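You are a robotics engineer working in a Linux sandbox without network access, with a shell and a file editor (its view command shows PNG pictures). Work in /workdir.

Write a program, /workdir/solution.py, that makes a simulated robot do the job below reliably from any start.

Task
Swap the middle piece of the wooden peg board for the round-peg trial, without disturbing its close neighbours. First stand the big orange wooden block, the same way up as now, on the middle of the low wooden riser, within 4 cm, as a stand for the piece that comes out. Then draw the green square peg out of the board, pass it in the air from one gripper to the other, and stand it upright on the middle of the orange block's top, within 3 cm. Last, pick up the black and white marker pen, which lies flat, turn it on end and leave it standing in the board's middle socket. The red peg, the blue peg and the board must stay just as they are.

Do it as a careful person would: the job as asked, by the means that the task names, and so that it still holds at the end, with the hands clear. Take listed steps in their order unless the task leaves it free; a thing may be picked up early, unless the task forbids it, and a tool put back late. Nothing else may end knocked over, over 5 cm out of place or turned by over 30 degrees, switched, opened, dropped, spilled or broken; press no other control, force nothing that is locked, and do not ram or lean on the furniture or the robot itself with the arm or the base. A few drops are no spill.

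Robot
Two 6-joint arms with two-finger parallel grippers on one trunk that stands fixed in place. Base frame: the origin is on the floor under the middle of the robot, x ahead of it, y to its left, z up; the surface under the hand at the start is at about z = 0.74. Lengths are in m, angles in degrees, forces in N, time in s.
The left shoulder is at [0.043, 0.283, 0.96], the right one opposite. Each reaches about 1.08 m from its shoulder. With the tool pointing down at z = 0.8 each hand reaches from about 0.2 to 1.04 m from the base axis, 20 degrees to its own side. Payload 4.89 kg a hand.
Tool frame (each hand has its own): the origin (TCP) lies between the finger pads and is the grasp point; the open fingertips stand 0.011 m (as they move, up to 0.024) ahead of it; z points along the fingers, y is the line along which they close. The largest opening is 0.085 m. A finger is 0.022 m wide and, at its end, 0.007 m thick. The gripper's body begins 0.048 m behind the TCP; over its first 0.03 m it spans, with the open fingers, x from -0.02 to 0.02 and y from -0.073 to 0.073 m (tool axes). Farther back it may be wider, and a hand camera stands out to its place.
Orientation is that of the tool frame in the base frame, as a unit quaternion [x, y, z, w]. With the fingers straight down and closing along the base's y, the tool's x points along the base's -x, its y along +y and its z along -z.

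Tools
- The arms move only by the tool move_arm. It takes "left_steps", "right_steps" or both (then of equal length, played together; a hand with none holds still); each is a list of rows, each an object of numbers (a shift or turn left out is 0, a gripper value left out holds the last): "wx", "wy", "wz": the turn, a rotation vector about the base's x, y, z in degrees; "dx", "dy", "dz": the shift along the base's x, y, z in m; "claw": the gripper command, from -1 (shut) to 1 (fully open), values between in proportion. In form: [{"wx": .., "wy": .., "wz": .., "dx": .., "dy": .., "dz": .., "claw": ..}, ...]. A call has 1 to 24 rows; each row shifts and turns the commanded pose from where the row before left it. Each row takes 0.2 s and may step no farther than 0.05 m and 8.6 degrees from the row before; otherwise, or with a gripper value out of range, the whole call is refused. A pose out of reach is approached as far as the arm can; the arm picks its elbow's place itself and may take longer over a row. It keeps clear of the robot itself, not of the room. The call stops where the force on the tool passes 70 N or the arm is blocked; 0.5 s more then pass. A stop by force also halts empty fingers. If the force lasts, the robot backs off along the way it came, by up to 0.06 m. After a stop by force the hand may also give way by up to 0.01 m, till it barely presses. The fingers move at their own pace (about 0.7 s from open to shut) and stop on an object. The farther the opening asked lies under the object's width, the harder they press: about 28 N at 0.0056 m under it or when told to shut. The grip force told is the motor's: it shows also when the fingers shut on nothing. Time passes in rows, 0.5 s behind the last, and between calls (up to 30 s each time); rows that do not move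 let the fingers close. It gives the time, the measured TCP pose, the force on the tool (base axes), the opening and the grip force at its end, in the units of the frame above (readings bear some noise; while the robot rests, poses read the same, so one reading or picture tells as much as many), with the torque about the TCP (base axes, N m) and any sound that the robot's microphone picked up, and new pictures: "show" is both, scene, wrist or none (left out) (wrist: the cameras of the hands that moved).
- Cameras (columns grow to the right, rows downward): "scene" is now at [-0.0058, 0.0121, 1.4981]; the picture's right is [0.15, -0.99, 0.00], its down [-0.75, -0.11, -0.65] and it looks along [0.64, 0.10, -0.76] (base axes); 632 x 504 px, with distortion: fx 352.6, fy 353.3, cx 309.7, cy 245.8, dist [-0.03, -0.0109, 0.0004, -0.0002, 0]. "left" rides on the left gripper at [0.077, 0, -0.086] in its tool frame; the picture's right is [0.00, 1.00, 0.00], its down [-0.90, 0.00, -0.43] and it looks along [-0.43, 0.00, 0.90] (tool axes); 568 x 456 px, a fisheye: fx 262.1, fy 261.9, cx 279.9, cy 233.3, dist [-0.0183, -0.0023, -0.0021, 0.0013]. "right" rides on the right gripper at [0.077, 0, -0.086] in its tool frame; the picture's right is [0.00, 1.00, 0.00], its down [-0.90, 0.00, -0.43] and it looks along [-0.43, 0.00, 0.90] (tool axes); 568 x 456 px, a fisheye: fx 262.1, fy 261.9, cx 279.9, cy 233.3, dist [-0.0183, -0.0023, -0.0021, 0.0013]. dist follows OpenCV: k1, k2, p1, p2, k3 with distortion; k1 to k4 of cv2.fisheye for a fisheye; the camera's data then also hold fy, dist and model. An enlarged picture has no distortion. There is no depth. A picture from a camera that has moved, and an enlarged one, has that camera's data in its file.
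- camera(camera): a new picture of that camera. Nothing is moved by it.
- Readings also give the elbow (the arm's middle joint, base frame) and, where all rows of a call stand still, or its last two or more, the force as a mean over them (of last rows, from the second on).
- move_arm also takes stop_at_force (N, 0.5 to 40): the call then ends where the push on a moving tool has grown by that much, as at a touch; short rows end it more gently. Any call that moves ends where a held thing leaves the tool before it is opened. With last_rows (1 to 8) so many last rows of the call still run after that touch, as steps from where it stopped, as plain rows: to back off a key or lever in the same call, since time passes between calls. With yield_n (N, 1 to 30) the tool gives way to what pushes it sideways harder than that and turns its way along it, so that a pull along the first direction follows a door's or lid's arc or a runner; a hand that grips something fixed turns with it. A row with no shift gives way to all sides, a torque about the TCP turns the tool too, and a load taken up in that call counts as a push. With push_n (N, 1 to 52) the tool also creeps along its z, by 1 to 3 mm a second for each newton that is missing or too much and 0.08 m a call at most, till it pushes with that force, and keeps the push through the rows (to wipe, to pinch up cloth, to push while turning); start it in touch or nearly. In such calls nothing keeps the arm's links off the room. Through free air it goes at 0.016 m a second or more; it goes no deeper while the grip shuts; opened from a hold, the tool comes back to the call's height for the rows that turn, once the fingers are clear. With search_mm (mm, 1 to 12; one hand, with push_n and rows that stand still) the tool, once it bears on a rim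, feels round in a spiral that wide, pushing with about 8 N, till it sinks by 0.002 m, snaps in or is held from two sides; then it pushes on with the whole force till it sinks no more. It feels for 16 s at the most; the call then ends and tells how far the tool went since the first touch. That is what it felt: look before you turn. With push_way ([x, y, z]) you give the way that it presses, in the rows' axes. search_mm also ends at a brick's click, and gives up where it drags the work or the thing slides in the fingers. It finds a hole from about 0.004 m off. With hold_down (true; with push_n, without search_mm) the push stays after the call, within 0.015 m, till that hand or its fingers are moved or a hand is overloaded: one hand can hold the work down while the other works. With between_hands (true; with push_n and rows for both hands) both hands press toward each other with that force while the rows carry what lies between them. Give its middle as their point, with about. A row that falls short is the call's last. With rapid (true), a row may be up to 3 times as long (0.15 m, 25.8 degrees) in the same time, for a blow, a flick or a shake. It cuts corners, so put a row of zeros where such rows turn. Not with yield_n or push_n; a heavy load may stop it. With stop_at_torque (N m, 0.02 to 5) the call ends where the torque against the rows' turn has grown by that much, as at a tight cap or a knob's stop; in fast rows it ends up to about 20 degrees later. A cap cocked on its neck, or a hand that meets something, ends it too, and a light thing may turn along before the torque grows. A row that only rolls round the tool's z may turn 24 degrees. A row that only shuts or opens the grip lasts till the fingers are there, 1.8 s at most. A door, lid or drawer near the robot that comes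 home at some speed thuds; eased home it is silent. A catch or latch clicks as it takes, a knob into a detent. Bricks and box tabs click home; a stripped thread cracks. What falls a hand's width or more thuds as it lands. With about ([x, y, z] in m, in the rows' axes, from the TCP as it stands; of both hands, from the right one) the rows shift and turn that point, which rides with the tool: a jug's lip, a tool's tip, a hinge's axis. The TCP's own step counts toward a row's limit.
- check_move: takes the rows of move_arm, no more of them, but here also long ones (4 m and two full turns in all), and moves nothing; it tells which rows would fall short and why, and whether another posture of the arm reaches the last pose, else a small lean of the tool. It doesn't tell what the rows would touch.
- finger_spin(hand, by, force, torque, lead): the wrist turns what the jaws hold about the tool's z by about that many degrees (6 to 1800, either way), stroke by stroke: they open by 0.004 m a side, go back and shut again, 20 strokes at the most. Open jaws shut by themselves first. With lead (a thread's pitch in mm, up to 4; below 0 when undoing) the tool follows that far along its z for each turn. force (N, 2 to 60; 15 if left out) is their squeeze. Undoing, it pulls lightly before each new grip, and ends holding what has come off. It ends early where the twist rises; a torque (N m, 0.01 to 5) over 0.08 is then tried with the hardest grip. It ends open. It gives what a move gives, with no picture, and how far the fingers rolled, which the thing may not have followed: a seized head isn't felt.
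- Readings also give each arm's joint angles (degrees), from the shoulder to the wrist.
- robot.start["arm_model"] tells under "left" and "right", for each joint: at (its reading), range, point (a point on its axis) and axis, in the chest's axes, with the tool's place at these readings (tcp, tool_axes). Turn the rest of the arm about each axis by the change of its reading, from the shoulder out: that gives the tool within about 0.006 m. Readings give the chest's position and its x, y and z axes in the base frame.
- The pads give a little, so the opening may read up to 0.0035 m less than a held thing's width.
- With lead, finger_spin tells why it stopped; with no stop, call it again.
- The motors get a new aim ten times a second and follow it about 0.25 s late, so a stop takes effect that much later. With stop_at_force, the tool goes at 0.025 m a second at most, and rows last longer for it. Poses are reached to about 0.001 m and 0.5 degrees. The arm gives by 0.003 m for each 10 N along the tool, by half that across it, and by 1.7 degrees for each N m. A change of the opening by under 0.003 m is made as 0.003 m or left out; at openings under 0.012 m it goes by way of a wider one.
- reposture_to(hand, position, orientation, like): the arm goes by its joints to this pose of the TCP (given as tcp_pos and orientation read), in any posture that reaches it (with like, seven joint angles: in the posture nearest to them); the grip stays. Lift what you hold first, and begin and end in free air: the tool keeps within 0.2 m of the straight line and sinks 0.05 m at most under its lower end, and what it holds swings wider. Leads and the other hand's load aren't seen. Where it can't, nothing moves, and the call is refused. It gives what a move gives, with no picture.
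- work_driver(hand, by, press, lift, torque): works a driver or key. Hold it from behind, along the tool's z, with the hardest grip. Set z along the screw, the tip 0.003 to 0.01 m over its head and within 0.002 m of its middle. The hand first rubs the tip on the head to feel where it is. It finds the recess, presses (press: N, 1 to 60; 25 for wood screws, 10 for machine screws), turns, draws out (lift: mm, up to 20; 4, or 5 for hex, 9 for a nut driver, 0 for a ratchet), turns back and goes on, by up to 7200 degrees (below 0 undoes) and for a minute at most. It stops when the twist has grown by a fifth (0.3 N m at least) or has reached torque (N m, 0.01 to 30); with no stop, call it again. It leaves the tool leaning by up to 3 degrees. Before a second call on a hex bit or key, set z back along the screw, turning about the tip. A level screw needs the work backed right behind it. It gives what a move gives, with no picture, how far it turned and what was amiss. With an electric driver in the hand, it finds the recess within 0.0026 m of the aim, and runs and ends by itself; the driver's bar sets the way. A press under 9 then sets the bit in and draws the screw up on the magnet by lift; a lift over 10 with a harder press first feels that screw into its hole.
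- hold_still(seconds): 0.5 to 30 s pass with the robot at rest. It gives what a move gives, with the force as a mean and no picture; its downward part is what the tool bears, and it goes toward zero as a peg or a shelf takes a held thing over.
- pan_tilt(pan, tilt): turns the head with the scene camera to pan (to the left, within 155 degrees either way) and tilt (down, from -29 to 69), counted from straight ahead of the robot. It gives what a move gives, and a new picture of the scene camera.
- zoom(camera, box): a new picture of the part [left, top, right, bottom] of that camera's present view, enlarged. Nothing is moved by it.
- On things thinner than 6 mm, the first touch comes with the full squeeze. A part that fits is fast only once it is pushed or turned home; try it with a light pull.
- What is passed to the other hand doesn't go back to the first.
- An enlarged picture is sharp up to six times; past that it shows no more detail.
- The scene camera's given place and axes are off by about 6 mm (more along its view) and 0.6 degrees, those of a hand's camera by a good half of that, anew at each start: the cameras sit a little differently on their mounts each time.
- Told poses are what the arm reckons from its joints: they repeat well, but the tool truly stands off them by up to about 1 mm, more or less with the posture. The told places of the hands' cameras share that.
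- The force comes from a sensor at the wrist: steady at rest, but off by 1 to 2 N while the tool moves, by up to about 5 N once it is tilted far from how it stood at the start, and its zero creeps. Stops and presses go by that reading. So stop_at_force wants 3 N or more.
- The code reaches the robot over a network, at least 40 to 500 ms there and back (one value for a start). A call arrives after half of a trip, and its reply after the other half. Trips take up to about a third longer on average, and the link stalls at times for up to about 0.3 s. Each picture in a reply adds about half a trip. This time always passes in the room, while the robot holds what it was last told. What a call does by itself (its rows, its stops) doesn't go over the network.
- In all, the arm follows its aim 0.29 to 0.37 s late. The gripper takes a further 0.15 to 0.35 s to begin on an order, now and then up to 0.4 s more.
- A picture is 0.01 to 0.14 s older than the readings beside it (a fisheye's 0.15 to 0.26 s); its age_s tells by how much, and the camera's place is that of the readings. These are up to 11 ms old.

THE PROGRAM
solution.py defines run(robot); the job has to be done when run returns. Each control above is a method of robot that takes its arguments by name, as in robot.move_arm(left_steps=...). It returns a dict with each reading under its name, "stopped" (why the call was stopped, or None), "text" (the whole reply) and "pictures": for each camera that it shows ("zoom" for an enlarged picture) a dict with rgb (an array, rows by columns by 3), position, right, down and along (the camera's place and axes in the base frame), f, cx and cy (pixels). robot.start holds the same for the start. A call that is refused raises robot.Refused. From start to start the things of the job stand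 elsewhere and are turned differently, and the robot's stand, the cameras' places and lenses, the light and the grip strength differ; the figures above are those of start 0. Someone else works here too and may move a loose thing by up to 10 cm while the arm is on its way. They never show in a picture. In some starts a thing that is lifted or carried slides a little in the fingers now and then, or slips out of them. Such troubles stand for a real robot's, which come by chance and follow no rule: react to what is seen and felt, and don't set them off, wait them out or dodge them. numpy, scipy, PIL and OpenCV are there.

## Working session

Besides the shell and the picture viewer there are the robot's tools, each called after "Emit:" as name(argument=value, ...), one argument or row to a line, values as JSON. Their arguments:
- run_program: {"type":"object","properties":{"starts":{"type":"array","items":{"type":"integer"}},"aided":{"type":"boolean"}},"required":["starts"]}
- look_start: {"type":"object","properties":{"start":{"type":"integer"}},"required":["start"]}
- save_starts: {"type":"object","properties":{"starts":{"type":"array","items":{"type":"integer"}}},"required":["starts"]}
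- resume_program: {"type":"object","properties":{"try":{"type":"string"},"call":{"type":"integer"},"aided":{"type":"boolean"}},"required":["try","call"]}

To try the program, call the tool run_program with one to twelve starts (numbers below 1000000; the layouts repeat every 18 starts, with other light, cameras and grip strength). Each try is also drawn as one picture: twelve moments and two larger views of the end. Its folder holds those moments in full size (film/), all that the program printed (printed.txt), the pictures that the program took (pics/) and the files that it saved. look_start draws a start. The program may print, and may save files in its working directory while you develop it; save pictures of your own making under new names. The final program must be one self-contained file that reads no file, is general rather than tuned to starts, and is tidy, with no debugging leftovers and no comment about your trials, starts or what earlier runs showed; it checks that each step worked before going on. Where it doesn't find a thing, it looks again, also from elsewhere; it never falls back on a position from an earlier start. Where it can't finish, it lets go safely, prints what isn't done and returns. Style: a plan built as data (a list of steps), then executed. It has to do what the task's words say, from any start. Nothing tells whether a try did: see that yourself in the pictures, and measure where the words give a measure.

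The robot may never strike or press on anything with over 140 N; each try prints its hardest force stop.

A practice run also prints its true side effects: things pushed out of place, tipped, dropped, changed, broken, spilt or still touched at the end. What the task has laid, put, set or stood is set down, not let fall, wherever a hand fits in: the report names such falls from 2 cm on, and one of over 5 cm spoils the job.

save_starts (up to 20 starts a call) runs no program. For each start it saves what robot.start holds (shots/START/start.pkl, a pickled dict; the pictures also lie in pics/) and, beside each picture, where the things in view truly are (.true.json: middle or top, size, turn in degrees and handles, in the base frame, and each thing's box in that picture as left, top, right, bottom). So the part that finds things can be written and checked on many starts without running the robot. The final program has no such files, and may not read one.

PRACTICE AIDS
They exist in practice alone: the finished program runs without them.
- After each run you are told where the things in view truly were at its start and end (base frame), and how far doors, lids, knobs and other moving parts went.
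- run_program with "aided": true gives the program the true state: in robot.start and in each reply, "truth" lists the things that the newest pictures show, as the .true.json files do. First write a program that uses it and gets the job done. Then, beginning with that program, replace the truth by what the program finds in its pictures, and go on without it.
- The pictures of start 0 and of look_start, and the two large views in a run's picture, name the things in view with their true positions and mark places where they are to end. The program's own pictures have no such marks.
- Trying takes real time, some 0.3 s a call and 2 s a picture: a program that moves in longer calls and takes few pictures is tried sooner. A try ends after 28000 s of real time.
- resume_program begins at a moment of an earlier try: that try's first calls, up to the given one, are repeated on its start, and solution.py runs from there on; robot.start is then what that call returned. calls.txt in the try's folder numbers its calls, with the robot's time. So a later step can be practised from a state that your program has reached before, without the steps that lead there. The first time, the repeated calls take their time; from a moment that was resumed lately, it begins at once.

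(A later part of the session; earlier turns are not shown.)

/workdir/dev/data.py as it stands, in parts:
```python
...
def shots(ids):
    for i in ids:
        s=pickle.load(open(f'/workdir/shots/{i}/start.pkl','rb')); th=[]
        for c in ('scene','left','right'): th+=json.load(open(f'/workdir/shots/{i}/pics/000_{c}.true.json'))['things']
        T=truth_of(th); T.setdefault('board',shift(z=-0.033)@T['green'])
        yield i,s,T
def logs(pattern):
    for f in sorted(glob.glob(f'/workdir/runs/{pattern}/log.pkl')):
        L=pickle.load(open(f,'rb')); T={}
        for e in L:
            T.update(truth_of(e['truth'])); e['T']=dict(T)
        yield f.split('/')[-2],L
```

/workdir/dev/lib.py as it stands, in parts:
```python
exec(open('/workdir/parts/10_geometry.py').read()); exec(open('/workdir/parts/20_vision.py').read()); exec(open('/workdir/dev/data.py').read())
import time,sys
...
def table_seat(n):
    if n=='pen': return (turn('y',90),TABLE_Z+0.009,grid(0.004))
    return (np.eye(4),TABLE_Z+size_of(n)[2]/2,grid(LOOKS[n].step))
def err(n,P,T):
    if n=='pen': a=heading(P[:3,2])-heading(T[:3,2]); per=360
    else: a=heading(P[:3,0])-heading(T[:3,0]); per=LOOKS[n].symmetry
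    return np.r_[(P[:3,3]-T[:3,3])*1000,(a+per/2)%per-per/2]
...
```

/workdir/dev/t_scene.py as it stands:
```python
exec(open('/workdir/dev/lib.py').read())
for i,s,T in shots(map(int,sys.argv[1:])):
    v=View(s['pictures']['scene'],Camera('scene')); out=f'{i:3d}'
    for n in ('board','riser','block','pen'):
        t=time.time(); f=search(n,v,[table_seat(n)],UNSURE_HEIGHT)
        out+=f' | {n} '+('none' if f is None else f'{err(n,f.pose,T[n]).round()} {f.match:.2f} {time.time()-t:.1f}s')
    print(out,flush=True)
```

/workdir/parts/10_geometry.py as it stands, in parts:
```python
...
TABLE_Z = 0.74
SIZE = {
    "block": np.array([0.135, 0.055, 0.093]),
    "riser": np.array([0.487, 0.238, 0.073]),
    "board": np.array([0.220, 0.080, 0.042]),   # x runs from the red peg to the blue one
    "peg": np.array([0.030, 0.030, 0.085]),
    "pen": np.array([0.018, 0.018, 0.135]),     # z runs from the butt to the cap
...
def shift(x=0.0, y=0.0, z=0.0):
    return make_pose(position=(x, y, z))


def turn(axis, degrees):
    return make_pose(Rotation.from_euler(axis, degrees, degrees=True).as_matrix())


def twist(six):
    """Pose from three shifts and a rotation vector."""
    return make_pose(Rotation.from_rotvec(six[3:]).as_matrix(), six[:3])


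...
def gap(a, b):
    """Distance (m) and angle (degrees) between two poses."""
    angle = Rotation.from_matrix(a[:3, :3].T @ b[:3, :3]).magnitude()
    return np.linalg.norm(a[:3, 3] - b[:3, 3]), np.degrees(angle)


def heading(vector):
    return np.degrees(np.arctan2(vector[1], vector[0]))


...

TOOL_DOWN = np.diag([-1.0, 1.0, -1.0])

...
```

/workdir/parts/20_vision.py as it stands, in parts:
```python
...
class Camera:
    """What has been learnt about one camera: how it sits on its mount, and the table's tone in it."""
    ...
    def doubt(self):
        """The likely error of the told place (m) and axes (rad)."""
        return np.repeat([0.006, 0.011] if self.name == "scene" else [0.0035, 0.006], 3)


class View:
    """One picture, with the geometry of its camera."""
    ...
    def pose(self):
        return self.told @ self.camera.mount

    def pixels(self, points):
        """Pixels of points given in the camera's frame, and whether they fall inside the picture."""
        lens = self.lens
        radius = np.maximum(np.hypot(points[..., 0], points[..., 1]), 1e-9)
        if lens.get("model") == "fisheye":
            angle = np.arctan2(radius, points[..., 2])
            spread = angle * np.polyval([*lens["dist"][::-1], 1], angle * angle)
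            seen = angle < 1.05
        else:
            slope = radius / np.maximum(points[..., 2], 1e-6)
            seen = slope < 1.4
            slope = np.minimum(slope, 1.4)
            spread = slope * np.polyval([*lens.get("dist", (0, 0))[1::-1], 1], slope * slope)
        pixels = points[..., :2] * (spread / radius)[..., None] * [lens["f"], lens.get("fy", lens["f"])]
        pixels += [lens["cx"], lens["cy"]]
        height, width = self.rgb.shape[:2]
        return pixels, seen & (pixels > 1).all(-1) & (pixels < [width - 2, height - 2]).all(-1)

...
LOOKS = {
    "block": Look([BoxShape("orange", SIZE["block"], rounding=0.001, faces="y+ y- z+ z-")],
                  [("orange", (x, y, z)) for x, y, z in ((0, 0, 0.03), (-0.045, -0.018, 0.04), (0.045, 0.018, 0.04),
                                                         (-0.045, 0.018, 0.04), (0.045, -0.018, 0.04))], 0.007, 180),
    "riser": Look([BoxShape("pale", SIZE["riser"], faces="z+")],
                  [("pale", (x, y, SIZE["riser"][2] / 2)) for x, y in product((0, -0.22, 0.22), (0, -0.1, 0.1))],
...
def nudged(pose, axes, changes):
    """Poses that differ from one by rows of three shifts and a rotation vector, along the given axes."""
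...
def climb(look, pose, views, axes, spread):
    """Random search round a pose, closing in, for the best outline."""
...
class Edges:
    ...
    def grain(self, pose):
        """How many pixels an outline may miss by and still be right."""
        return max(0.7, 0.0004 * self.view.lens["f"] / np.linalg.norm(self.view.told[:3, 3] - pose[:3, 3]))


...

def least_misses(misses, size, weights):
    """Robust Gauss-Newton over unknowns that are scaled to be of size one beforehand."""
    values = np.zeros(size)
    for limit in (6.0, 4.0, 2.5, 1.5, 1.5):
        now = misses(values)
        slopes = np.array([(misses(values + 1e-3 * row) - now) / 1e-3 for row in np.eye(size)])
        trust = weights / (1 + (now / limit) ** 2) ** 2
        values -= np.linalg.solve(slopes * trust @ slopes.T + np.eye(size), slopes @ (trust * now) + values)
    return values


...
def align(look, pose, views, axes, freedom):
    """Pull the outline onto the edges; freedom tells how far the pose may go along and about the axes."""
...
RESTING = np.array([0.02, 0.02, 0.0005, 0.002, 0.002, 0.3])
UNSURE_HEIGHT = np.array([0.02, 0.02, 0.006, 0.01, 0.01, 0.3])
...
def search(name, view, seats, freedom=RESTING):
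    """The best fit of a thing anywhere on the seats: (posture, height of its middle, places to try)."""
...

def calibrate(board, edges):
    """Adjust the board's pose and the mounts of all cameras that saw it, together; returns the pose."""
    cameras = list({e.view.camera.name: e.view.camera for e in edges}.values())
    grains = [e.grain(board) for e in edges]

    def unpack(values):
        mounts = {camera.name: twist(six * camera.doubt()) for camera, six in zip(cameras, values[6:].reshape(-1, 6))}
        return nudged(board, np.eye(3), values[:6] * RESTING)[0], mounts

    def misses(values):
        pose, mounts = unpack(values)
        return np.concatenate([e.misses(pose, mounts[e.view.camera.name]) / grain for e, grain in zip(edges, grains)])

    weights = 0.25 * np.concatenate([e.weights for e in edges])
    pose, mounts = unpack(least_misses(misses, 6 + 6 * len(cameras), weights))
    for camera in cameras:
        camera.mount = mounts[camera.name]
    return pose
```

View /workdir/dev/sheet.png

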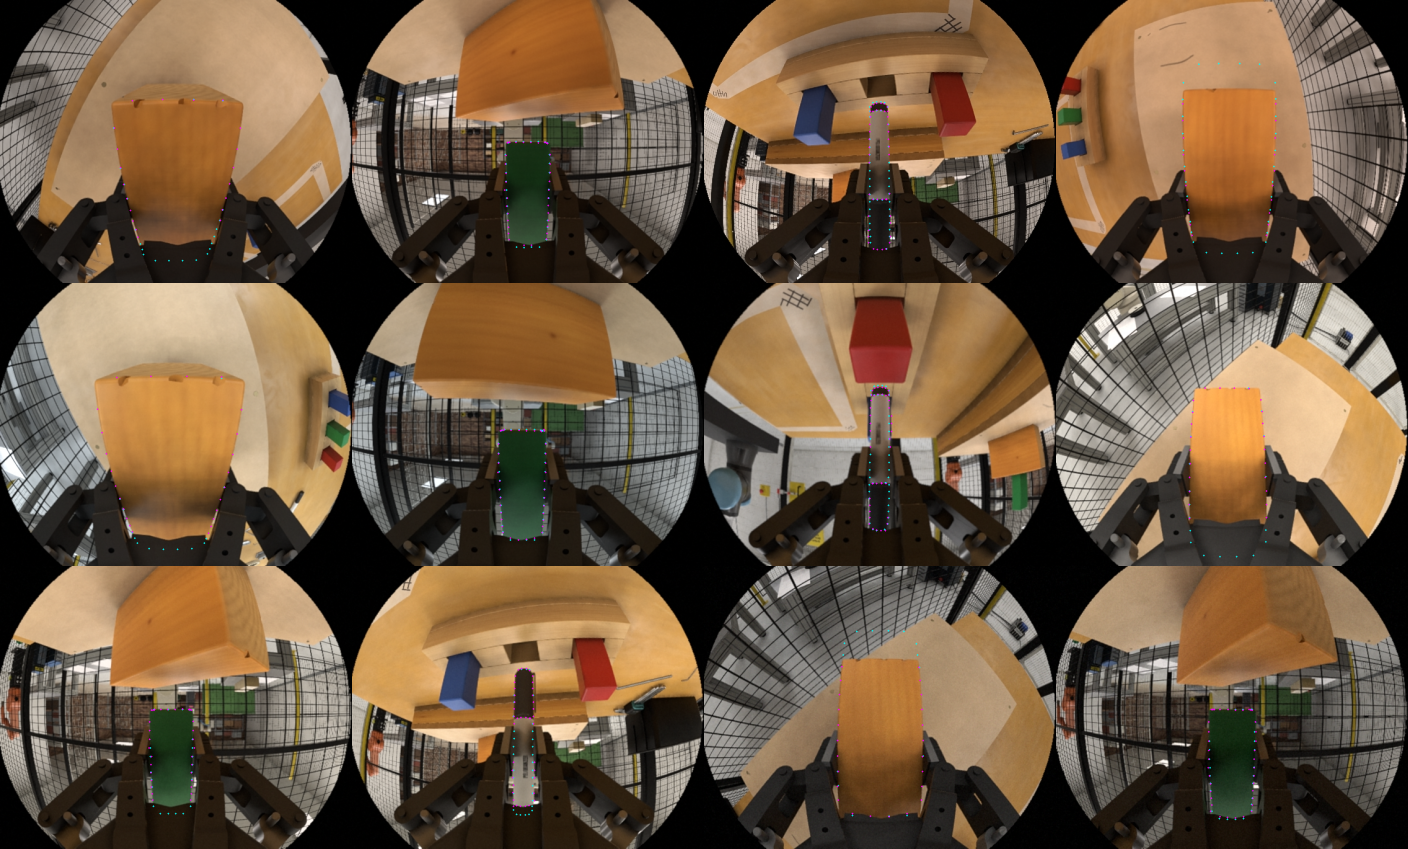

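```bash
cd /workdir && python3 - <<'EOF'
p='parts/20_vision.py'; s=open(p).read()
s=s.replace('''            seen = angle < 1.05
''','''            seen = (angle < 1.05) & (points[..., 1] < 0.56 * points[..., 2])    # the palm hides the rest
''')
i=s.index('def calibrate(')
s=s[:i]+'''def track(look, pose, view, spread, freedom=RESTING):
    """The best fit of a resting thing within about the spread (m) of where it is thought to be."""
    steps = np.r_[spread, spread, min(spread, freedom[2]), 0, 0, 5 * spread]
    return align(look, climb(look, pose, [view], np.eye(3), steps)[0], [view], np.eye(3), freedom)


def calibrate(sightings):
    """Adjust the mounts of the cameras and the poses of the things that they saw, all together.

    The sightings are (name, Fit) pairs; returns the pose of each thing."""
    things = {name: upright(fit.pose, TABLE_Z + SIZE[name][2] / 2) for name, fit in sightings}
    edges = [(name, e, e.grain(fit.pose)) for name, fit in sightings for e in fit.edges]
    cameras = {e.view.camera.name: e.view.camera for _, e, _ in edges}

    def unpack(values):
        sixes = iter(values.reshape(-1, 6))
        return ({name: nudged(pose, np.eye(3), next(sixes) * RESTING)[0] for name, pose in things.items()},
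                {name: twist(next(sixes) * camera.doubt()) for name, camera in cameras.items()})

    def misses(values):
        poses, mounts = unpack(values)
        return np.concatenate([e.misses(poses[name], mounts[e.view.camera.name]) / grain for name, e, grain in edges])

    weights = 0.25 * np.concatenate([e.weights for _, e, _ in edges])
    poses, mounts = unpack(least_misses(misses, 6 * (len(things) + len(cameras)), weights, (30, 12, 6, 3, 2, 1.5)))
    for name, camera in cameras.items():
        camera.mount = mounts[name]
    return poses
'''
s=s.replace("def least_misses(misses, size, weights):","def least_misses(misses, size, weights, limits=(6.0, 4.0, 2.5, 1.5, 1.5)):").replace("for limit in (6.0, 4.0, 2.5, 1.5, 1.5):","for limit in limits:")
open(p,'w').write(s)
p='parts/10_geometry.py'; s=open(p).read()
s=s.replace('''TOOL_DOWN = ''','''def upright(pose, height):
    """The pose set level, with its middle at the given height."""
    return shift(pose[0, 3], pose[1, 3], height) @ turn("z", heading(pose[:3, 0]))


TOOL_DOWN = ''',1)
open(p,'w').write(s)
EOF
cat > dev/t_cal.py <<'EOF'
exec(open('/workdir/dev/lib.py').read())
def calibrated(L,verbose=False,use=('riser','block')):
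    cams={n:Camera(n) for n in ('scene','left','right')}
    def view(e):
        (k,p),=e['pictures'].items(); return View(p,cams['scene' if k=='zoom' else k])
    sv=[e for e in L if e['tag']=='survey']; vs=[view(e) for e in sv]
    T=sv[0]['T']; T.setdefault('board',shift(z=-0.033)@T['green'])
    at={n:search(n,vs[0],[table_seat(n)],UNSURE_HEIGHT).pose for n in ('board','riser','block')}
    pairs=[('board',view(e)) for e in L if e['tag'] in('survey_board','calib')]+[(n,view(e)) for e in L for n in use if e['tag']=='survey_'+n]
    for spread in (0.008,0.003,0.002):
        fits=[(n,track(LOOKS[n],at[n],v,spread,UNSURE_HEIGHT)) for n,v in pairs]
        if verbose: print('  ',[round(float(f.match),2) for n,f in fits])
        at.update(calibrate([(n,f) for n,f in fits if f.match>0.5]))
    if verbose:
        print(' cal',err('board',at['board'],T['board']),[ (n,(c.mount[:3,3]*1000).round(1),np.degrees(Rotation.from_matrix(c.mount[:3,:3]).as_rotvec()).round(2)) for n,c in cams.items()])
        print(' rms',[round(float(np.median(np.abs(e.misses(at[n]))[e.weights>.5])),2) for n,f in fits for e in f.edges])
        for n in ('riser','block','pen'):
            f=search(n,vs[0],[table_seat(n)]); print('  ',n,err(n,f.pose,T[n]).round(1),round(f.match,2), err(n,at[n],T[n]).round(1) if n in use else '')
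    return cams,view,at['board']
if __name__=='__main__':
    for name,L in logs('00[34]*'):
        print(name); calibrated(L,True,sys.argv[1:])
EOF
python3 dev/t_cal.py; echo; python3 dev/t_cal.py riser block | grep -v "^   \["
```

```text
003_start0
   [0.87, 0.77, 0.92, 0.76, 0.79, 0.88, 0.99]
   [0.87, 0.77, 0.92, 0.77, 0.79, 0.89, 0.99]
   [0.87, 0.77, 0.92, 0.76, 0.79, 0.89, 0.99]
 cal [-0.35 -0.24 -0.08 -0.11] [('scene', array([-0.4, -0.6, -4.7]), array([ 0.01,  0.1 , -0.38])), ('left', array([-0.9,  0. , -0.2]), array([ 0.02, -0.14,  0.11])), ('right', array([-0.8,  1.3, -2.1]), array([-0.04,  0.07, -0.03]))]
 rms [0.17, 0.28, 0.39, 0.26, 0.66, 0.53, 0.38]
   riser [-2.1  1.  -0.2  0.2] 1.0 
   block [0.9 0.1 0.4 0.3] 1.0 
   pen [ 2.6  1.8 -0.  -0.7] 0.86 
003_start8
   [0.84, 0.83, 0.86, 0.74, 0.78, 0.8, 0.58]
   [0.84, 0.84, 0.86, 0.74, 0.79, 0.81, 0.78]
   [0.84, 0.84, 0.86, 0.74, 0.78, 0.8, 0.77]
 cal [ 0.33  0.74  0.74 -0.04] [('scene', array([-0.4,  2. , -3. ]), array([-0.29,  0.32,  0.42])), ('left', array([-1.6,  1.4,  2.4]), array([-0.18, -0.09, -0.03])), ('right', array([3.7, 2.4, 0. ]), array([ 0.18, -0.19, -0.37]))]
 rms [0.18, 0.33, 0.57, 0.46, 1.51, 0.27, 0.66]
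   riser [-0.5  5.1 -0.1  0.2] 1.0 
   block [3.5 2.4 0.4 0.8] 1.0 
   pen [1.8 3.5 0.  0.1] 0.97 
004_start1
   [0.86, 0.78, 0.94, 0.79, 0.76, 0.96, 0.95]
   [0.86, 0.78, 0.94, 0.79, 0.76, 0.96, 0.95]
   [0.86, 0.78, 0.93, 0.79, 0.76, 0.96, 0.96]
 cal [-0.53  0.25 -0.2   0.04] [('scene', array([ 0.6, -0.7, -4.6]), array([0.15, 0.29, 0.42])), ('left', array([ 1.3, -1.4, -3.4]), array([ 0.09,  0.09, -0.16])), ('right', array([ 0.6,  0.8, -6.1]), array([0.19, 0.03, 0.06]))]
 rms [0.13, 0.23, 0.34, 0.3, 0.21, 0.43, 0.44]
   riser [ 0.8  2.9 -0.1  0.4] 1.0 
   block [ 0.7  0.1  0.4 -0.1] 1.0 
   pen [-0.6  0.9 -0.  -0.2] 0.81 
004_start2
   [0.85, 0.78, 0.98, 0.8, 0.79, 0.93, 0.94]
   [0.85, 0.78, 0.97, 0.79, 0.79, 0.92, 0.95]
   [0.85, 0.78, 0.93, 0.8, 0.79, 0.93, 0.97]
 cal [-0.48 -0.02  0.03 -0.24] [('scene', array([-1.7,  0.1, -4.7]), array([-0.05, -0.37, -0.28])), ('left', array([-1.7, -0.6, -2.6]), array([ 0.09, -0.2 ,  0.23])), ('right', array([ 1.9, -0.2,  5.3]), array([-0.03,  0.11, -0.14]))]
 rms [0.16, 0.33, 0.49, 0.33, 0.3, 0.52, 0.36]
   riser [ 2.  -1.2  0.1 -0. ] 0.99 
   block [ 0.1  1.6  0.4 -0.7] 1.0 
   pen [ 4.6  1.4 -0.  -1. ] 0.85 
004_start3
   [0.87, 0.79, 0.94, 0.75, 0.84, 0.92, 0.93]
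   [0.87, 0.8, 0.96, 0.74, 0.84, 0.9, 0.93]
   [0.87, 0.79, 0.96, 0.73, 0.84, 0.9, 0.91]
 cal [ 0.24  0.27  0.02 -0.28] [('scene', array([ 0. , -1.5, -2.3]), array([ 0.15,  0.33, -0.2 ])), ('left', array([3.2, 4.3, 2.9]), array([-0.1 ,  0.19, -0.15])), ('right', array([2.9, 1.8, 1.7]), array([-0.1 , -0.01,  0.15]))]
 rms [0.34, 0.44, 0.58, 0.46, 0.21, 0.42, 0.34]
   riser [ 2.9 -0.3  0.2 -0.1] 1.0 
   block [0.2 2.7 0.4 0.7] 1.0 
   pen [ 5.6  2.9 -0.  -0.6] 0.82 
004_start4
   [0.82, 0.77, 0.93, 0.83, 0.81, 0.87, 0.89]
   [0.83, 0.78, 0.94, 0.83, 0.82, 0.88, 0.89]
   [0.83, 0.77, 0.94, 0.82, 0.82, 0.87, 0.89]
 cal [ 1.28 -0.56  0.05 -0.09] [('scene', array([-0.2, -0.2, -3.3]), array([0.03, 0.27, 0.14])), ('left', array([-0.4, -0.5, -3.4]), array([ 0.12,  0.09, -0.32])), ('right', array([0.2, 2.7, 8.3]), array([-0.18, -0.1 ,  0.24]))]
 rms [0.22, 0.4, 0.56, 0.39, 0.29, 0.63, 0.51]
   riser [ 4.9 -1.5  0.3  0.1] 0.99 
   block [ 1.4  0.7  0.3 -0.4] 1.0 
   pen [ 2.  -0.2 -0.  -0. ] 0.85 
004_start7
   [0.74, 0.73, 0.92, 0.74, 0.78, 0.9, 0.97]
   [0.73, 0.73, 0.93, 0.76, 0.79, 0.91, 0.97]
   [0.73, 0.73, 0.93, 0.76, 0.78, 0.87, 0.95]
 cal [-0.3   0.43 -0.18  0.05] [('scene', array([-1.8,  0.5, -2.4]), array([-0.12, -0.27, -0.08])), ('left', array([ 1.9,  2. , -4.1]), array([-0.01,  0.14,  0.02])), ('right', array([-2.7,  1.3, -3.9]), array([-0.04, -0.2 , -0.05]))]
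 rms [0.18, 0.46, 0.57, 0.39, 0.46, 0.5, 0.48]
   riser [2.1 2.6 0.1 0.3] 1.0 
   block [0.3 1.9 0.5 0.2] 0.99 
   pen [ 0.5  2.1 -0.   0. ] 0.85 
004_start8
   [0.83, 0.83, 0.86, 0.78, 0.81, 0.8, 0.61]
   [0.84, 0.84, 0.88, 0.78, 0.81, 0.8, 0.81]
   [0.84, 0.83, 0.89, 0.77, 0.81, 0.79, 0.82]
 cal [ 0.06  0.86  0.72 -0.06] [('scene', array([-0.2,  2. , -2.8]), array([-0.3 ,  0.29,  0.42])), ('left', array([-1.5,  1.6,  2.5]), array([-0.13, -0.11, -0.04])), ('right', array([ 3.9,  2.6, -0.3]), array([ 0.17, -0.22, -0.36]))]
 rms [0.14, 0.25, 0.54, 0.47, 1.32, 0.36, 0.63]
   riser [-1.1  5.2 -0.2  0.2] 1.0 
   block [3.3 2.5 0.4 0.8] 1.0 
   pen [1.6 3.9 0.  0.1] 0.97 

003_start0
 cal [-0.34 -0.25  0.05 -0.07] [('scene', array([-3. ,  3.8, -5.2]), array([ 0.3 ,  0.26, -0.48])), ('left', array([-1. ,  0. , -0.3]), array([ 0.01, -0.13,  0.09])), ('right', array([-0.8,  1.3, -2.2]), array([-0.04,  0.08, -0.06]))]
 rms [0.14, 0.28, 0.42, 0.27, 0.64, 0.54, 0.36, 0.16, 0.35]
   riser [0.3 0.1 0.  0.3] 1.0 [-0.2 -0.9 -0.   0.2]
   block [0.7 0.2 0.4 0.3] 1.0 [-0.2 -0.7  0.4  0.2]
   pen [ 2.8  1.5 -0.  -0.6] 0.86 
003_start8
 cal [0.35 0.71 0.83 0.1 ] [('scene', array([-4.7,  6.3, -5.8]), array([-0.04,  0.6 ,  0.27])), ('left', array([-1.6,  1.4,  2.4]), array([-0.18, -0.06, -0.12])), ('right', array([3.5, 2.4, 0. ]), array([ 0.17, -0.12, -0.48]))]
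 rms [0.24, 0.35, 0.53, 0.48, 1.43, 0.27, 0.64, 0.07, 0.6]
   riser [3.3 4.  0.  0.4] 1.0 [ 1.8  2.5 -0.   0.5]
   block [2.  1.9 0.4 0.7] 1.0 [1.3 0.4 0.4 0.7]
   pen [0.1 1.9 0.  0.2] 0.97 
004_start1
 cal [-0.53  0.24 -0.04  0.03] [('scene', array([ 0.7, -0.5, -5.8]), array([0.17, 0.27, 0.4 ])), ('left', array([ 1.3, -1.3, -3.6]), array([ 0.09,  0.08, -0.15])), ('right', array([ 0.6,  0.9, -6.3]), array([0.18, 0.03, 0.07]))]
 rms [0.14, 0.25, 0.32, 0.29, 0.19, 0.45, 0.46, 0.07, 0.5]
   riser [ 1.5  2.9 -0.   0.5] 1.0 [ 0.3  1.6 -0.1  0.5]
   block [ 0.5 -0.1  0.4 -0. ] 1.0 [-0.3 -0.6  0.4 -0.1]
   pen [-0.6  1.2 -0.  -0.2] 0.81 
004_start2
 cal [-0.48 -0.02  0.15 -0.25] [('scene', array([-0.5, -5. , -5.9]), array([-0.37, -0.46, -0.26])), ('left', array([-1.7, -0.6, -2.7]), array([ 0.08, -0.2 ,  0.25])), ('right', array([ 1.9, -0.2,  5.2]), array([-0.03,  0.12, -0.14]))]
 rms [0.11, 0.35, 0.48, 0.35, 0.28, 0.55, 0.38, 0.12, 0.33]
   riser [ 0.4 -0.4  0.   0.1] 0.99 [-0.8 -1.6  0.   0.1]
   block [ 0.3  1.2  0.4 -0.7] 1.0 [-0.7  0.5  0.3 -0.6]
   pen [ 4.1  1.8 -0.  -1. ] 0.85 
004_start3
 cal [ 0.24  0.26  0.01 -0.24] [('scene', array([-1.4, -6.1, -3.3]), array([-0.14,  0.43, -0.2 ])), ('left', array([3.2, 4.3, 2.9]), array([-0.1 ,  0.19, -0.18])), ('right', array([2.9, 1.8, 1.7]), array([-0.11,  0.01,  0.13]))]
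 rms [0.29, 0.45, 0.56, 0.44, 0.22, 0.43, 0.36, 0.06, 0.24]
   riser [ 1.5 -1.   0.1 -0. ] 1.0 [ 0.1 -2.3  0.1  0. ]
   block [0.4 2.6 0.4 0.4] 1.0 [-0.7  1.2  0.4  0.1]
   pen [ 5.4  3.  -0.  -0.6] 0.82 
004_start4
 cal [ 1.27 -0.55  0.13 -0.12] [('scene', array([ 1.9, -7.4, -4.4]), array([-0.41,  0.12,  0.22])), ('left', array([-0.4, -0.5, -3.4]), array([ 0.12,  0.08, -0.29])), ('right', array([0.3, 2.7, 8.2]), array([-0.18, -0.12,  0.26]))]
 rms [0.21, 0.41, 0.57, 0.41, 0.29, 0.6, 0.48, 0.12, 0.47]
   riser [ 2.2 -0.5  0.1  0.1] 0.99 [ 1.4 -1.4  0.   0.2]
   block [ 2.   0.3  0.4 -0. ] 1.0 [ 1.1 -0.1  0.3 -0.3]
   pen [ 2.2  0.8 -0.   0.1] 0.84 
004_start7
 cal [-0.32  0.44 -0.15  0.07] [('scene', array([-2.9, -0.5, -3.2]), array([-0.18, -0.2 , -0.09])), ('left', array([ 1.8,  2. , -4.1]), array([-0.01,  0.16, -0.01])), ('right', array([-2.7,  1.4, -4. ]), array([-0.04, -0.19, -0.07]))]
 rms [0.17, 0.41, 0.57, 0.41, 0.41, 0.5, 0.49, 0.09, 0.34]
   riser [2.  2.2 0.1 0.4] 1.0 [0.1 0.6 0.  0.4]
   block [0.3 2.1 0.5 0.2] 0.99 [-0.7  0.6  0.4  0.2]
   pen [ 0.3  2.3 -0.  -0. ] 0.85 
004_start8
 cal [0.08 0.85 0.83 0.1 ] [('scene', array([-5.2,  6. , -6.3]), array([-0.06,  0.63,  0.26])), ('left', array([-1.6,  1.7,  2.3]), array([-0.14, -0.07, -0.16])), ('right', array([ 3.6,  2.5, -0.4]), array([ 0.16, -0.14, -0.47]))]
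 rms [0.26, 0.3, 0.54, 0.57, 1.27, 0.35, 0.62, 0.11, 0.46]
   riser [2.9 4.  0.1 0.5] 1.0 [ 1.4  2.5 -0.   0.5]
   block [1.8 2.2 0.4 0.7] 1.0 [1.  0.6 0.4 0.4]
   pen [-0.3  2.4 -0.   0.1] 0.97 
```

```bash
cd /workdir && grep -v '^\s*$' runs/004_start8/printed.txt | cut -c1-200 | head -90; python3 - <<'EOF'
import pickle
for r in ('004_start8','004_start2'):
    L=pickle.load(open(f'/workdir/runs/{r}/log.pkl','rb'))
    print(r,[(k,p.get('age_s')) for e in L[:14] for k,p in e['pictures'].items()])
    print(L[3]['pictures'][list(L[3]['pictures'])[0]].keys())
EOF
```

```text
view left [ 0.7   0.24  0.94 -0.    0.   -0.  ]
view left [  0.67   0.26   0.94 120.     0.    -0.  ]
view left [   0.66    0.23    0.94 -150.      0.     -0.  ]
view right [ 0.65  0.24  0.94 -0.    0.   20.  ]
view right [ 0.68  0.21  0.94 90.    0.   20.  ]
view right [  0.61   0.24   0.92 180.     0.   -25.  ]
pick block left [  0.439   0.293   0.824  13.      0.    -36.   ]
grasp True 0.0547 34.2
  79.9 move_arm   at_block  | block in left [-21.  -0.  30.] z 0.821 tilt 0 w 0.0547 F [0.7, -1.0, -3.8]
  79.9 camera     lifted_block  | block in left [-21.  -0.  30.] z 0.821 tilt 0 w 0.0547 F [0.7, -1.0, -3.8]
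put block left False [  0.996   0.101   0.897 140.033   0.022 -36.102]
  85.0 move_arm   lifted_block  | block in left [-20.  -1.  31.] z 0.831 tilt 0 w 0.0547 F [2.8, -0.4, -0.3]
  89.5 move_arm   lifted_block  | block in left [-20.   0.  30.] z 0.886 tilt 1 w 0.0547 F [2.6, -0.1, -0.9]
  89.5 camera     over_block  | block in left [-20.   0.  30.] z 0.886 tilt 1 w 0.0547 F [2.6, -0.1, -0.9]
  92.0 move_arm   over_block  | block in left [-20.   0.  29.] z 0.869 tilt 0 w 0.0547 F [2.8, -0.2, -0.9]
   stopped: stopped in row 13 (left hand): the force on the tool changed by as much as was asked; the commanded pose now lies on the row's line, as far along as the tool got
  95.5 move_arm   over_block  | block in left [-20.  -0.  29.] z 0.86 tilt 0 w 0.0547 F [3.1, 0.1, 1.0]
  96.8 hold_still over_block  | block in left [-20.  -0.  29.] z 0.86 tilt 0 w 0.0547 F [3.0, 0.4, -0.5]
touch True [ 0.0006 -0.0006 -0.0012] [3.0, 0.4, -0.5]
  96.8 camera     down_block  | block in left [-20.  -0.  29.] z 0.86 tilt 0 w 0.0547 F [3.0, 0.4, -0.5]
pick green right [  0.68    0.24    0.836 -90.      0.    -22.   ]
grasp True 0.0301 34.8
 129.6 move_arm   at_green  | green in right [-15.  -0.  37.] z 0.845 tilt 0 w 0.0301 F [0.5, 0.5, -0.4]
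 129.6 camera     lifted_green  | green in right [-15.  -0.  37.] z 0.845 tilt 0 w 0.0301 F [0.5, 0.5, -0.4]
meet [  0.601  -0.      0.896  -9.969  -0.159 -22.016]
 135.4 move_arm   lifted_green  | green in right [-14.   1.  38.] z 0.855 tilt 1 w 0.0301 F [-2.3, -0.5, -1.1]
 135.4 camera     meet  | green in right [-14.   1.  38.] z 0.855 tilt 1 w 0.0301 F [-2.3, -0.5, -1.1]
 137.9 move_arm   meet  | green in right [-14.   0.  38.] z 0.855 tilt 1 w 0.0301 F [-2.3, -0.5, -1.1]
 142.6 move_arm   meet  | green in right [-14.   1.  38.] z 0.855 tilt 1 w 0.0301 F [-2.3, -0.4, -1.0]
 142.6 camera     meet_far  | green in right [-14.   1.  38.] z 0.855 tilt 1 w 0.0301 F [-2.3, -0.4, -1.0]
 147.7 move_arm   meet_far  | green in right [-14.   0.  38.] z 0.855 tilt 1 w 0.0301 F [-2.4, -0.4, -1.0]
 147.7 camera     meet_at  | green in right [-14.   0.  38.] z 0.855 tilt 1 w 0.0301 F [-2.4, -0.4, -1.0]
 150.1 move_arm   meet_at  | green in right [-14.   1.  38.] z 0.855 tilt 0 w 0.0301 F [-2.5, -2.1, -1.0]
 151.5 hold_still meet_at  | green in right [-14.   1.  38.] z 0.855 tilt 0 w 0.0301 F [-2.6, -2.4, -1.0]
take True 0.0301 [5.0, 0.5, 2.3] (np.float64(0.0008980285466446873), np.float64(0.16729370710446886))
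 153.4 move_arm   meet_at  | green in left [-13.  -1.   4.] z 0.855 tilt 0 w 0.0301 F [5.1, -1.7, 2.1]
 156.3 move_arm   meet_at  | green in left [-13.  -1.   4.] z 0.855 tilt 0 w 0.0301 F [5.0, -1.5, 2.2]
 156.3 camera     passed  | green in left [-13.  -1.   4.] z 0.855 tilt 0 w 0.0301 F [5.0, -1.5, 2.2]
 161.4 move_arm   passed  | green in left [-13.  -1.   4.] z 0.855 tilt 0 w 0.0301 F [5.2, -1.7, 2.4]
put green left False [ 0.987  0.101  0.938 -9.89  -0.074 65.102]
 166.3 move_arm   passed  | green in left [-14.  -1.   4.] z 0.975 tilt 0 w 0.0301 F [5.0, -1.5, 1.3]
 166.3 camera     over_green  | green in left [-14.  -1.   4.] z 0.975 tilt 0 w 0.0301 F [5.0, -1.5, 1.3]
 168.7 move_arm   over_green  | green in left [-14.  -1.   4.] z 0.957 tilt 0 w 0.0301 F [4.8, -1.7, 1.8]
   stopped: stopped in row 12 (left hand): the force on the tool changed by as much as was asked; the commanded pose now lies on the row's line, as far along as the tool got
 172.1 move_arm   over_green  | green in left [-15.  -1.   4.] z 0.949 tilt 0 w 0.0301 F [4.9, -1.0, 3.5]
 173.5 hold_still over_green  | green in left [-15.  -1.   4.] z 0.949 tilt 0 w 0.0301 F [5.1, -1.1, 2.9]
touch True [ 0.0006 -0.0006 -0.0006] [5.1, -1.1, 2.9]
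 173.5 camera     down_green  | green in left [-15.  -1.   4.] z 0.949 tilt 0 w 0.0301 F [5.1, -1.1, 2.9]
pick pen left [  0.441   0.607   0.767  90.      0.    -45.   ]
grasp True 0.0168 34.6
 205.0 move_arm   at_pen  | pen in left [-4. -2. 21.] z 0.784 tilt 3 w 0.0168 F [3.9, -0.8, 3.1]
 205.0 camera     lifted_pen  | pen in left [-4. -2. 21.] z 0.784 tilt 3 w 0.0168 F [3.9, -0.8, 3.1]
put pen left False [ 0.662  0.237  0.832  9.956 -0.106 45.028]
   stopped: stopped in row 14 (left hand): the held thing left the tool; the commanded pose is now the measured one
 209.3 move_arm   lifted_pen  | pen in left [-54.  28.  79.] z 0.749 tilt 0 w 0.0 F [0.1, 0.1, 0.6]
 210.8 hold_still lifted_pen  | pen in left [-54.  28.  79.] z 0.749 tilt 0 w 0.0 F [0.3, -0.4, 0.3]
TROUBLE the pen slipped out of the left hand
 210.8 camera     trouble  | pen MOVED [0.478, 0.366, 0.749] 59.0 0
..........
004_start8 [('scene', 0.044), ('left', 0.163), ('right', 0.221), ('zoom', 0.022), ('zoom', 0.031), ('zoom', 0.05), ('left', 0.184), ('left', 0.178), ('left', 0.18), ('right', 0.223), ('right', 0.217), ('right', 0.239), ('left', 0.164), ('left', 0.18)]
dict_keys(['position', 'right', 'down', 'along', 'f', 'cx', 'cy', 'age_s', 'rgb'])
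004_start2 [('scene', 0.103), ('left', 0.184), ('right', 0.18), ('zoom', 0.103), ('zoom', 0.094), ('zoom', 0.075), ('left', 0.177), ('left', 0.176), ('left', 0.183), ('right', 0.169), ('right', 0.177), ('right', 0.159), ('right', 0.166), ('right', 0.173)]
dict_keys(['position', 'right', 'down', 'along', 'f', 'cx', 'cy', 'age_s', 'rgb'])
```

Emit:
save_starts(
  starts=[18,37,56,75,94,113,132,151,170,189,208,227,246,265,284,303,322,341],
)

```text
shots/18: start.pkl, pics/000_scene.true.json, pics/000_right.true.json, pics/000_left.true.json
shots/37: start.pkl, pics/000_scene.true.json, pics/000_right.true.json, pics/000_left.true.json
shots/56: start.pkl, pics/000_scene.true.json, pics/000_right.true.json, pics/000_left.true.json
shots/75: start.pkl, pics/000_scene.true.json, pics/000_right.true.json, pics/000_left.true.json
shots/94: start.pkl, pics/000_scene.true.json, pics/000_right.true.json, pics/000_left.true.json
shots/113: start.pkl, pics/000_scene.true.json, pics/000_right.true.json, pics/000_left.true.json
shots/132: start.pkl, pics/000_scene.true.json, pics/000_right.true.json, pics/000_left.true.json
shots/151: start.pkl, pics/000_scene.true.json, pics/000_right.true.json, pics/000_left.true.json
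shots/170: start.pkl, pics/000_scene.true.json, pics/000_right.true.json, pics/000_left.true.json
shots/189: start.pkl, pics/000_scene.true.json, pics/000_right.true.json, pics/000_left.true.json
shots/208: start.pkl, pics/000_scene.true.json, pics/000_right.true.json, pics/000_left.true.json
shots/227: start.pkl, pics/000_scene.true.json, pics/000_right.true.json, pics/000_left.true.json
shots/246: start.pkl, pics/000_scene.true.json, pics/000_right.true.json, pics/000_left.true.json
shots/265: start.pkl, pics/000_scene.true.json, pics/000_right.true.json, pics/000_left.true.json
shots/284: start.pkl, pics/000_scene.true.json, pics/000_right.true.json, pics/000_left.true.json
shots/303: start.pkl, pics/000_scene.true.json, pics/000_right.true.json, pics/000_left.true.json
shots/322: start.pkl, pics/000_scene.true.json, pics/000_right.true.json, pics/000_left.true.json
shots/341: start.pkl, pics/000_scene.true.json, pics/000_right.true.json, pics/000_left.true.json
```

```bash
cd /workdir && cat runs/005_start1/printed.txt | head -20 | cut -c1-700; python3 - <<'EOF'
import pickle,numpy as np
L=pickle.load(open('/workdir/runs/004_start2/log.pkl','rb'))
for e in L[:6]:
    for k,p in e['pictures'].items(): print(k,p['position'],p['along'],p['f'],p['cx'],p['cy'],p['rgb'].shape)
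EOF
```

```text
clock: 130.7
left_tcp_pos: [0.4505, 0.5807, 1.1012]
left_orientation: [0.001, 1.0, 0.001, -0.001]
left_ft_force: [-0.8, -0.3, 0.8]
left_moment: [0.04, -0.14, -0.01]
left_gripper_width: 0.0619
left_grip_force: 0.0
left_joint angles: [-40.8, -12.3, 0.0, 107.0, 94.7, 90.1, -40.9]
left_elbow: [-0.004, 0.3562, 1.375]
right_tcp_pos: [0.3818, 0.0739, 0.8498]
right_orientation: [-0.148, 0.83, 0.095, 0.53]
right_ft_force: [-0.9, 0.9, 0.2]
right_moment: [-0.09, -0.06, -0.24]
right_gripper_width: 0.03
right_grip_force: 22.1
right_joint angles: [56.5, 46.5, 0.0, 125.5, 232.1, 122.5, 17.2]
right_elbow: [0.224, -0.159, 1.2529]
left joints allow a turn about the tool's z of: [130.0, -210.0]
chest position:
{'dx': 0.05} right hand would fall short: row 1 (row 1: the arm would meet the robot's body; short by 0.048 m and 0.0 degrees; another posture of the arm reaches the last pose)
scene [-0.0059  0.0111  1.4978] [ 0.6378  0.0888 -0.7651] 315.7 309.7 245.8 (504, 632, 3)
left [0.3728 0.5798 1.1849] [ 4.297e-01  4.000e-04 -9.029e-01] 262.1 279.9 233.3 (456, 568, 3)
right [ 0.3731 -0.5195  1.186 ] [ 4.305e-01  9.000e-04 -9.026e-01] 262.1 279.9 233.3 (456, 568, 3)
zoom [-0.0059  0.0111  1.4978] [ 0.6377  0.0889 -0.7651] 1823.3 -57.4 190.1 (504, 632, 3)
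zoom [-0.0059  0.0111  1.4978] [ 0.6377  0.0889 -0.7651] 1069.6 -48.4 452.4 (504, 632, 3)
zoom [-0.0059  0.0111  1.4978] [ 0.6377  0.0889 -0.7651] 1725.6 -127.4 -159.1 (504, 632, 3)
```

```bash
cd /workdir && cat > dev/t_lay.py <<'EOF'
exec(open('/workdir/dev/lib.py').read())
for i,s,T in shots([18,37,56,75,94,113,132,151,170,189,208,227,246,265,284,303,322,341]):
    (_,s0,T0),=shots([i%18])
    print(i,i%18,[round(float(gap(T[n],T0[n])[0]),4) for n in ('block','board','riser','pen')],T['board'][2,3].round(4),T['riser'][2,3].round(4),s['left_tcp_pos'],s['right_tcp_pos'],s['head pan, tilt'])
EOF
python3 dev/t_lay.py; python3 dev/t_scene.py 18 37 56 75 94 113 132 151 170 189 208 227 246 265 284 303 322 341
```

```text
18 0 [0.0, 0.0, 0.0, 0.0] 0.761 0.776 [0.5303, 0.1831, 1.074] [0.5788, -0.3136, 1.0667] [4.9, 44.7]
37 1 [0.0, 0.0, 0.0005, 0.0] 0.761 0.7765 [0.6316, 0.2041, 1.0441] [0.5553, -0.335, 1.0468] [-5.1, 54.5]
56 2 [0.0, 0.0, 0.0005, 0.0] 0.761 0.776 [0.5486, 0.1153, 1.1112] [0.6292, -0.4172, 1.0488] [3.5, 46.7]
75 3 [0.0, 0.0, 0.0005, 0.0] 0.761 0.7765 [0.507, 0.4198, 1.1012] [0.5517, -0.0996, 1.0716] [11.3, 48.1]
94 4 [0.0, 0.0, 0.0005, 0.0] 0.761 0.7765 [0.558, 0.2176, 1.1009] [0.5943, -0.3424, 1.1004] [3.3, 57.4]
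113 5 [0.0, 0.0, 0.0, 0.0] 0.761 0.776 [0.6727, 0.2638, 1.035] [0.5651, -0.2557, 1.1273] [6.8, 49.1]
132 6 [0.0, 0.0, 0.0, 0.0] 0.761 0.7765 [0.6026, 0.2513, 1.058] [0.5291, -0.1854, 1.0882] [2.8, 49.5]
151 7 [0.0, 0.0, 0.0, 0.0] 0.761 0.7765 [0.5446, 0.4535, 1.1016] [0.559, -0.0385, 1.0759] [19.5, 46.6]
 18 | board [-2. -3. -2. -1.] 1.00 2.5s | riser [-3. -3. -3.  0.] 0.97 0.4s | block [-1. -3. -4.  0.] 1.00 0.6s | pen [ 3. -2. -2. -1.] 0.84 4.1s
 37 | board [ 8.  3.  3. -0.] 1.00 2.5s | riser [12.  6.  1.  0.] 0.97 0.4s | block [11.  1. -3. -0.] 1.00 0.5s | pen [10.  4. -2. -0.] 0.81 4.8s
 56 | board [ 7.  3. 12. -1.] 0.99 2.4s | riser [10.  3. 15. -0.] 1.00 0.3s | block [10.  1.  6. -1.] 1.00 0.5s | pen [21.  8.  1. -1.] 0.83 4.1s
 75 | board [ 3.  2. -2.  1.] 1.00 2.6s | riser [-0. -0.  3.  0.] 0.91 0.3s | block [ 2.  0. -1.  0.] 1.00 0.6s | pen [ 4.  5. -2.  0.] 0.84 4.8s
 94 | board [-2. -1.  2.  0.] 1.00 2.5s | riser [-0. -1.  1.  0.] 1.00 0.3s | block [ 2. -2. -2.  0.] 1.00 0.5s | pen [ 0. -1. -2.  0.] 0.85 4.1s
113 | board [ 7.  8. 10. -0.] 1.00 2.4s | riser [ 9. 10. 13.  0.] 1.00 0.3s | block [11.  6.  3.  1.] 1.00 0.5s | pen [13. 14.  1.  0.] 0.82 5.6s
132 | board [-0.  1.  6. -0.] 1.00 2.3s | riser [4. 0. 3. 0.] 0.78 0.3s | block [ 5.  2. -1.  1.] 1.00 0.5s | pen [ 2.  2.  3. -1.] 0.93 3.7s
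151 | board [16. 13.  9.  2.] 1.00 2.3s | riser [16. 14. 18.  0.] 0.82 0.3s | block [14. 12.  4.  1.] 0.97 0.6s | pen [14. 18.  1.  0.] 0.84 4.6sTraceback (most recent call last):
  File "/workdir/dev/t_lay.py", line 4, in <module>
    print(i,i%18,[round(float(gap(T[n],T0[n])[0]),4) for n in ('block','board','riser','pen')],T['board'][2,3].round(4),T['riser'][2,3].round(4),s['left_tcp_pos'],s['right_tcp_pos'],s['head pan, tilt'])
                                  ~^^^
KeyError: 'riser'
Traceback (most recent call last):
  File "/workdir/dev/t_scene.py", line 6, in <module>
    out+=f' | {n} '+('none' if f is None else f'{err(n,f.pose,T[n]).round()} {f.match:.2f} {time.time()-t:.1f}s')
                                                              ~^^^
KeyError: 'riser'
```

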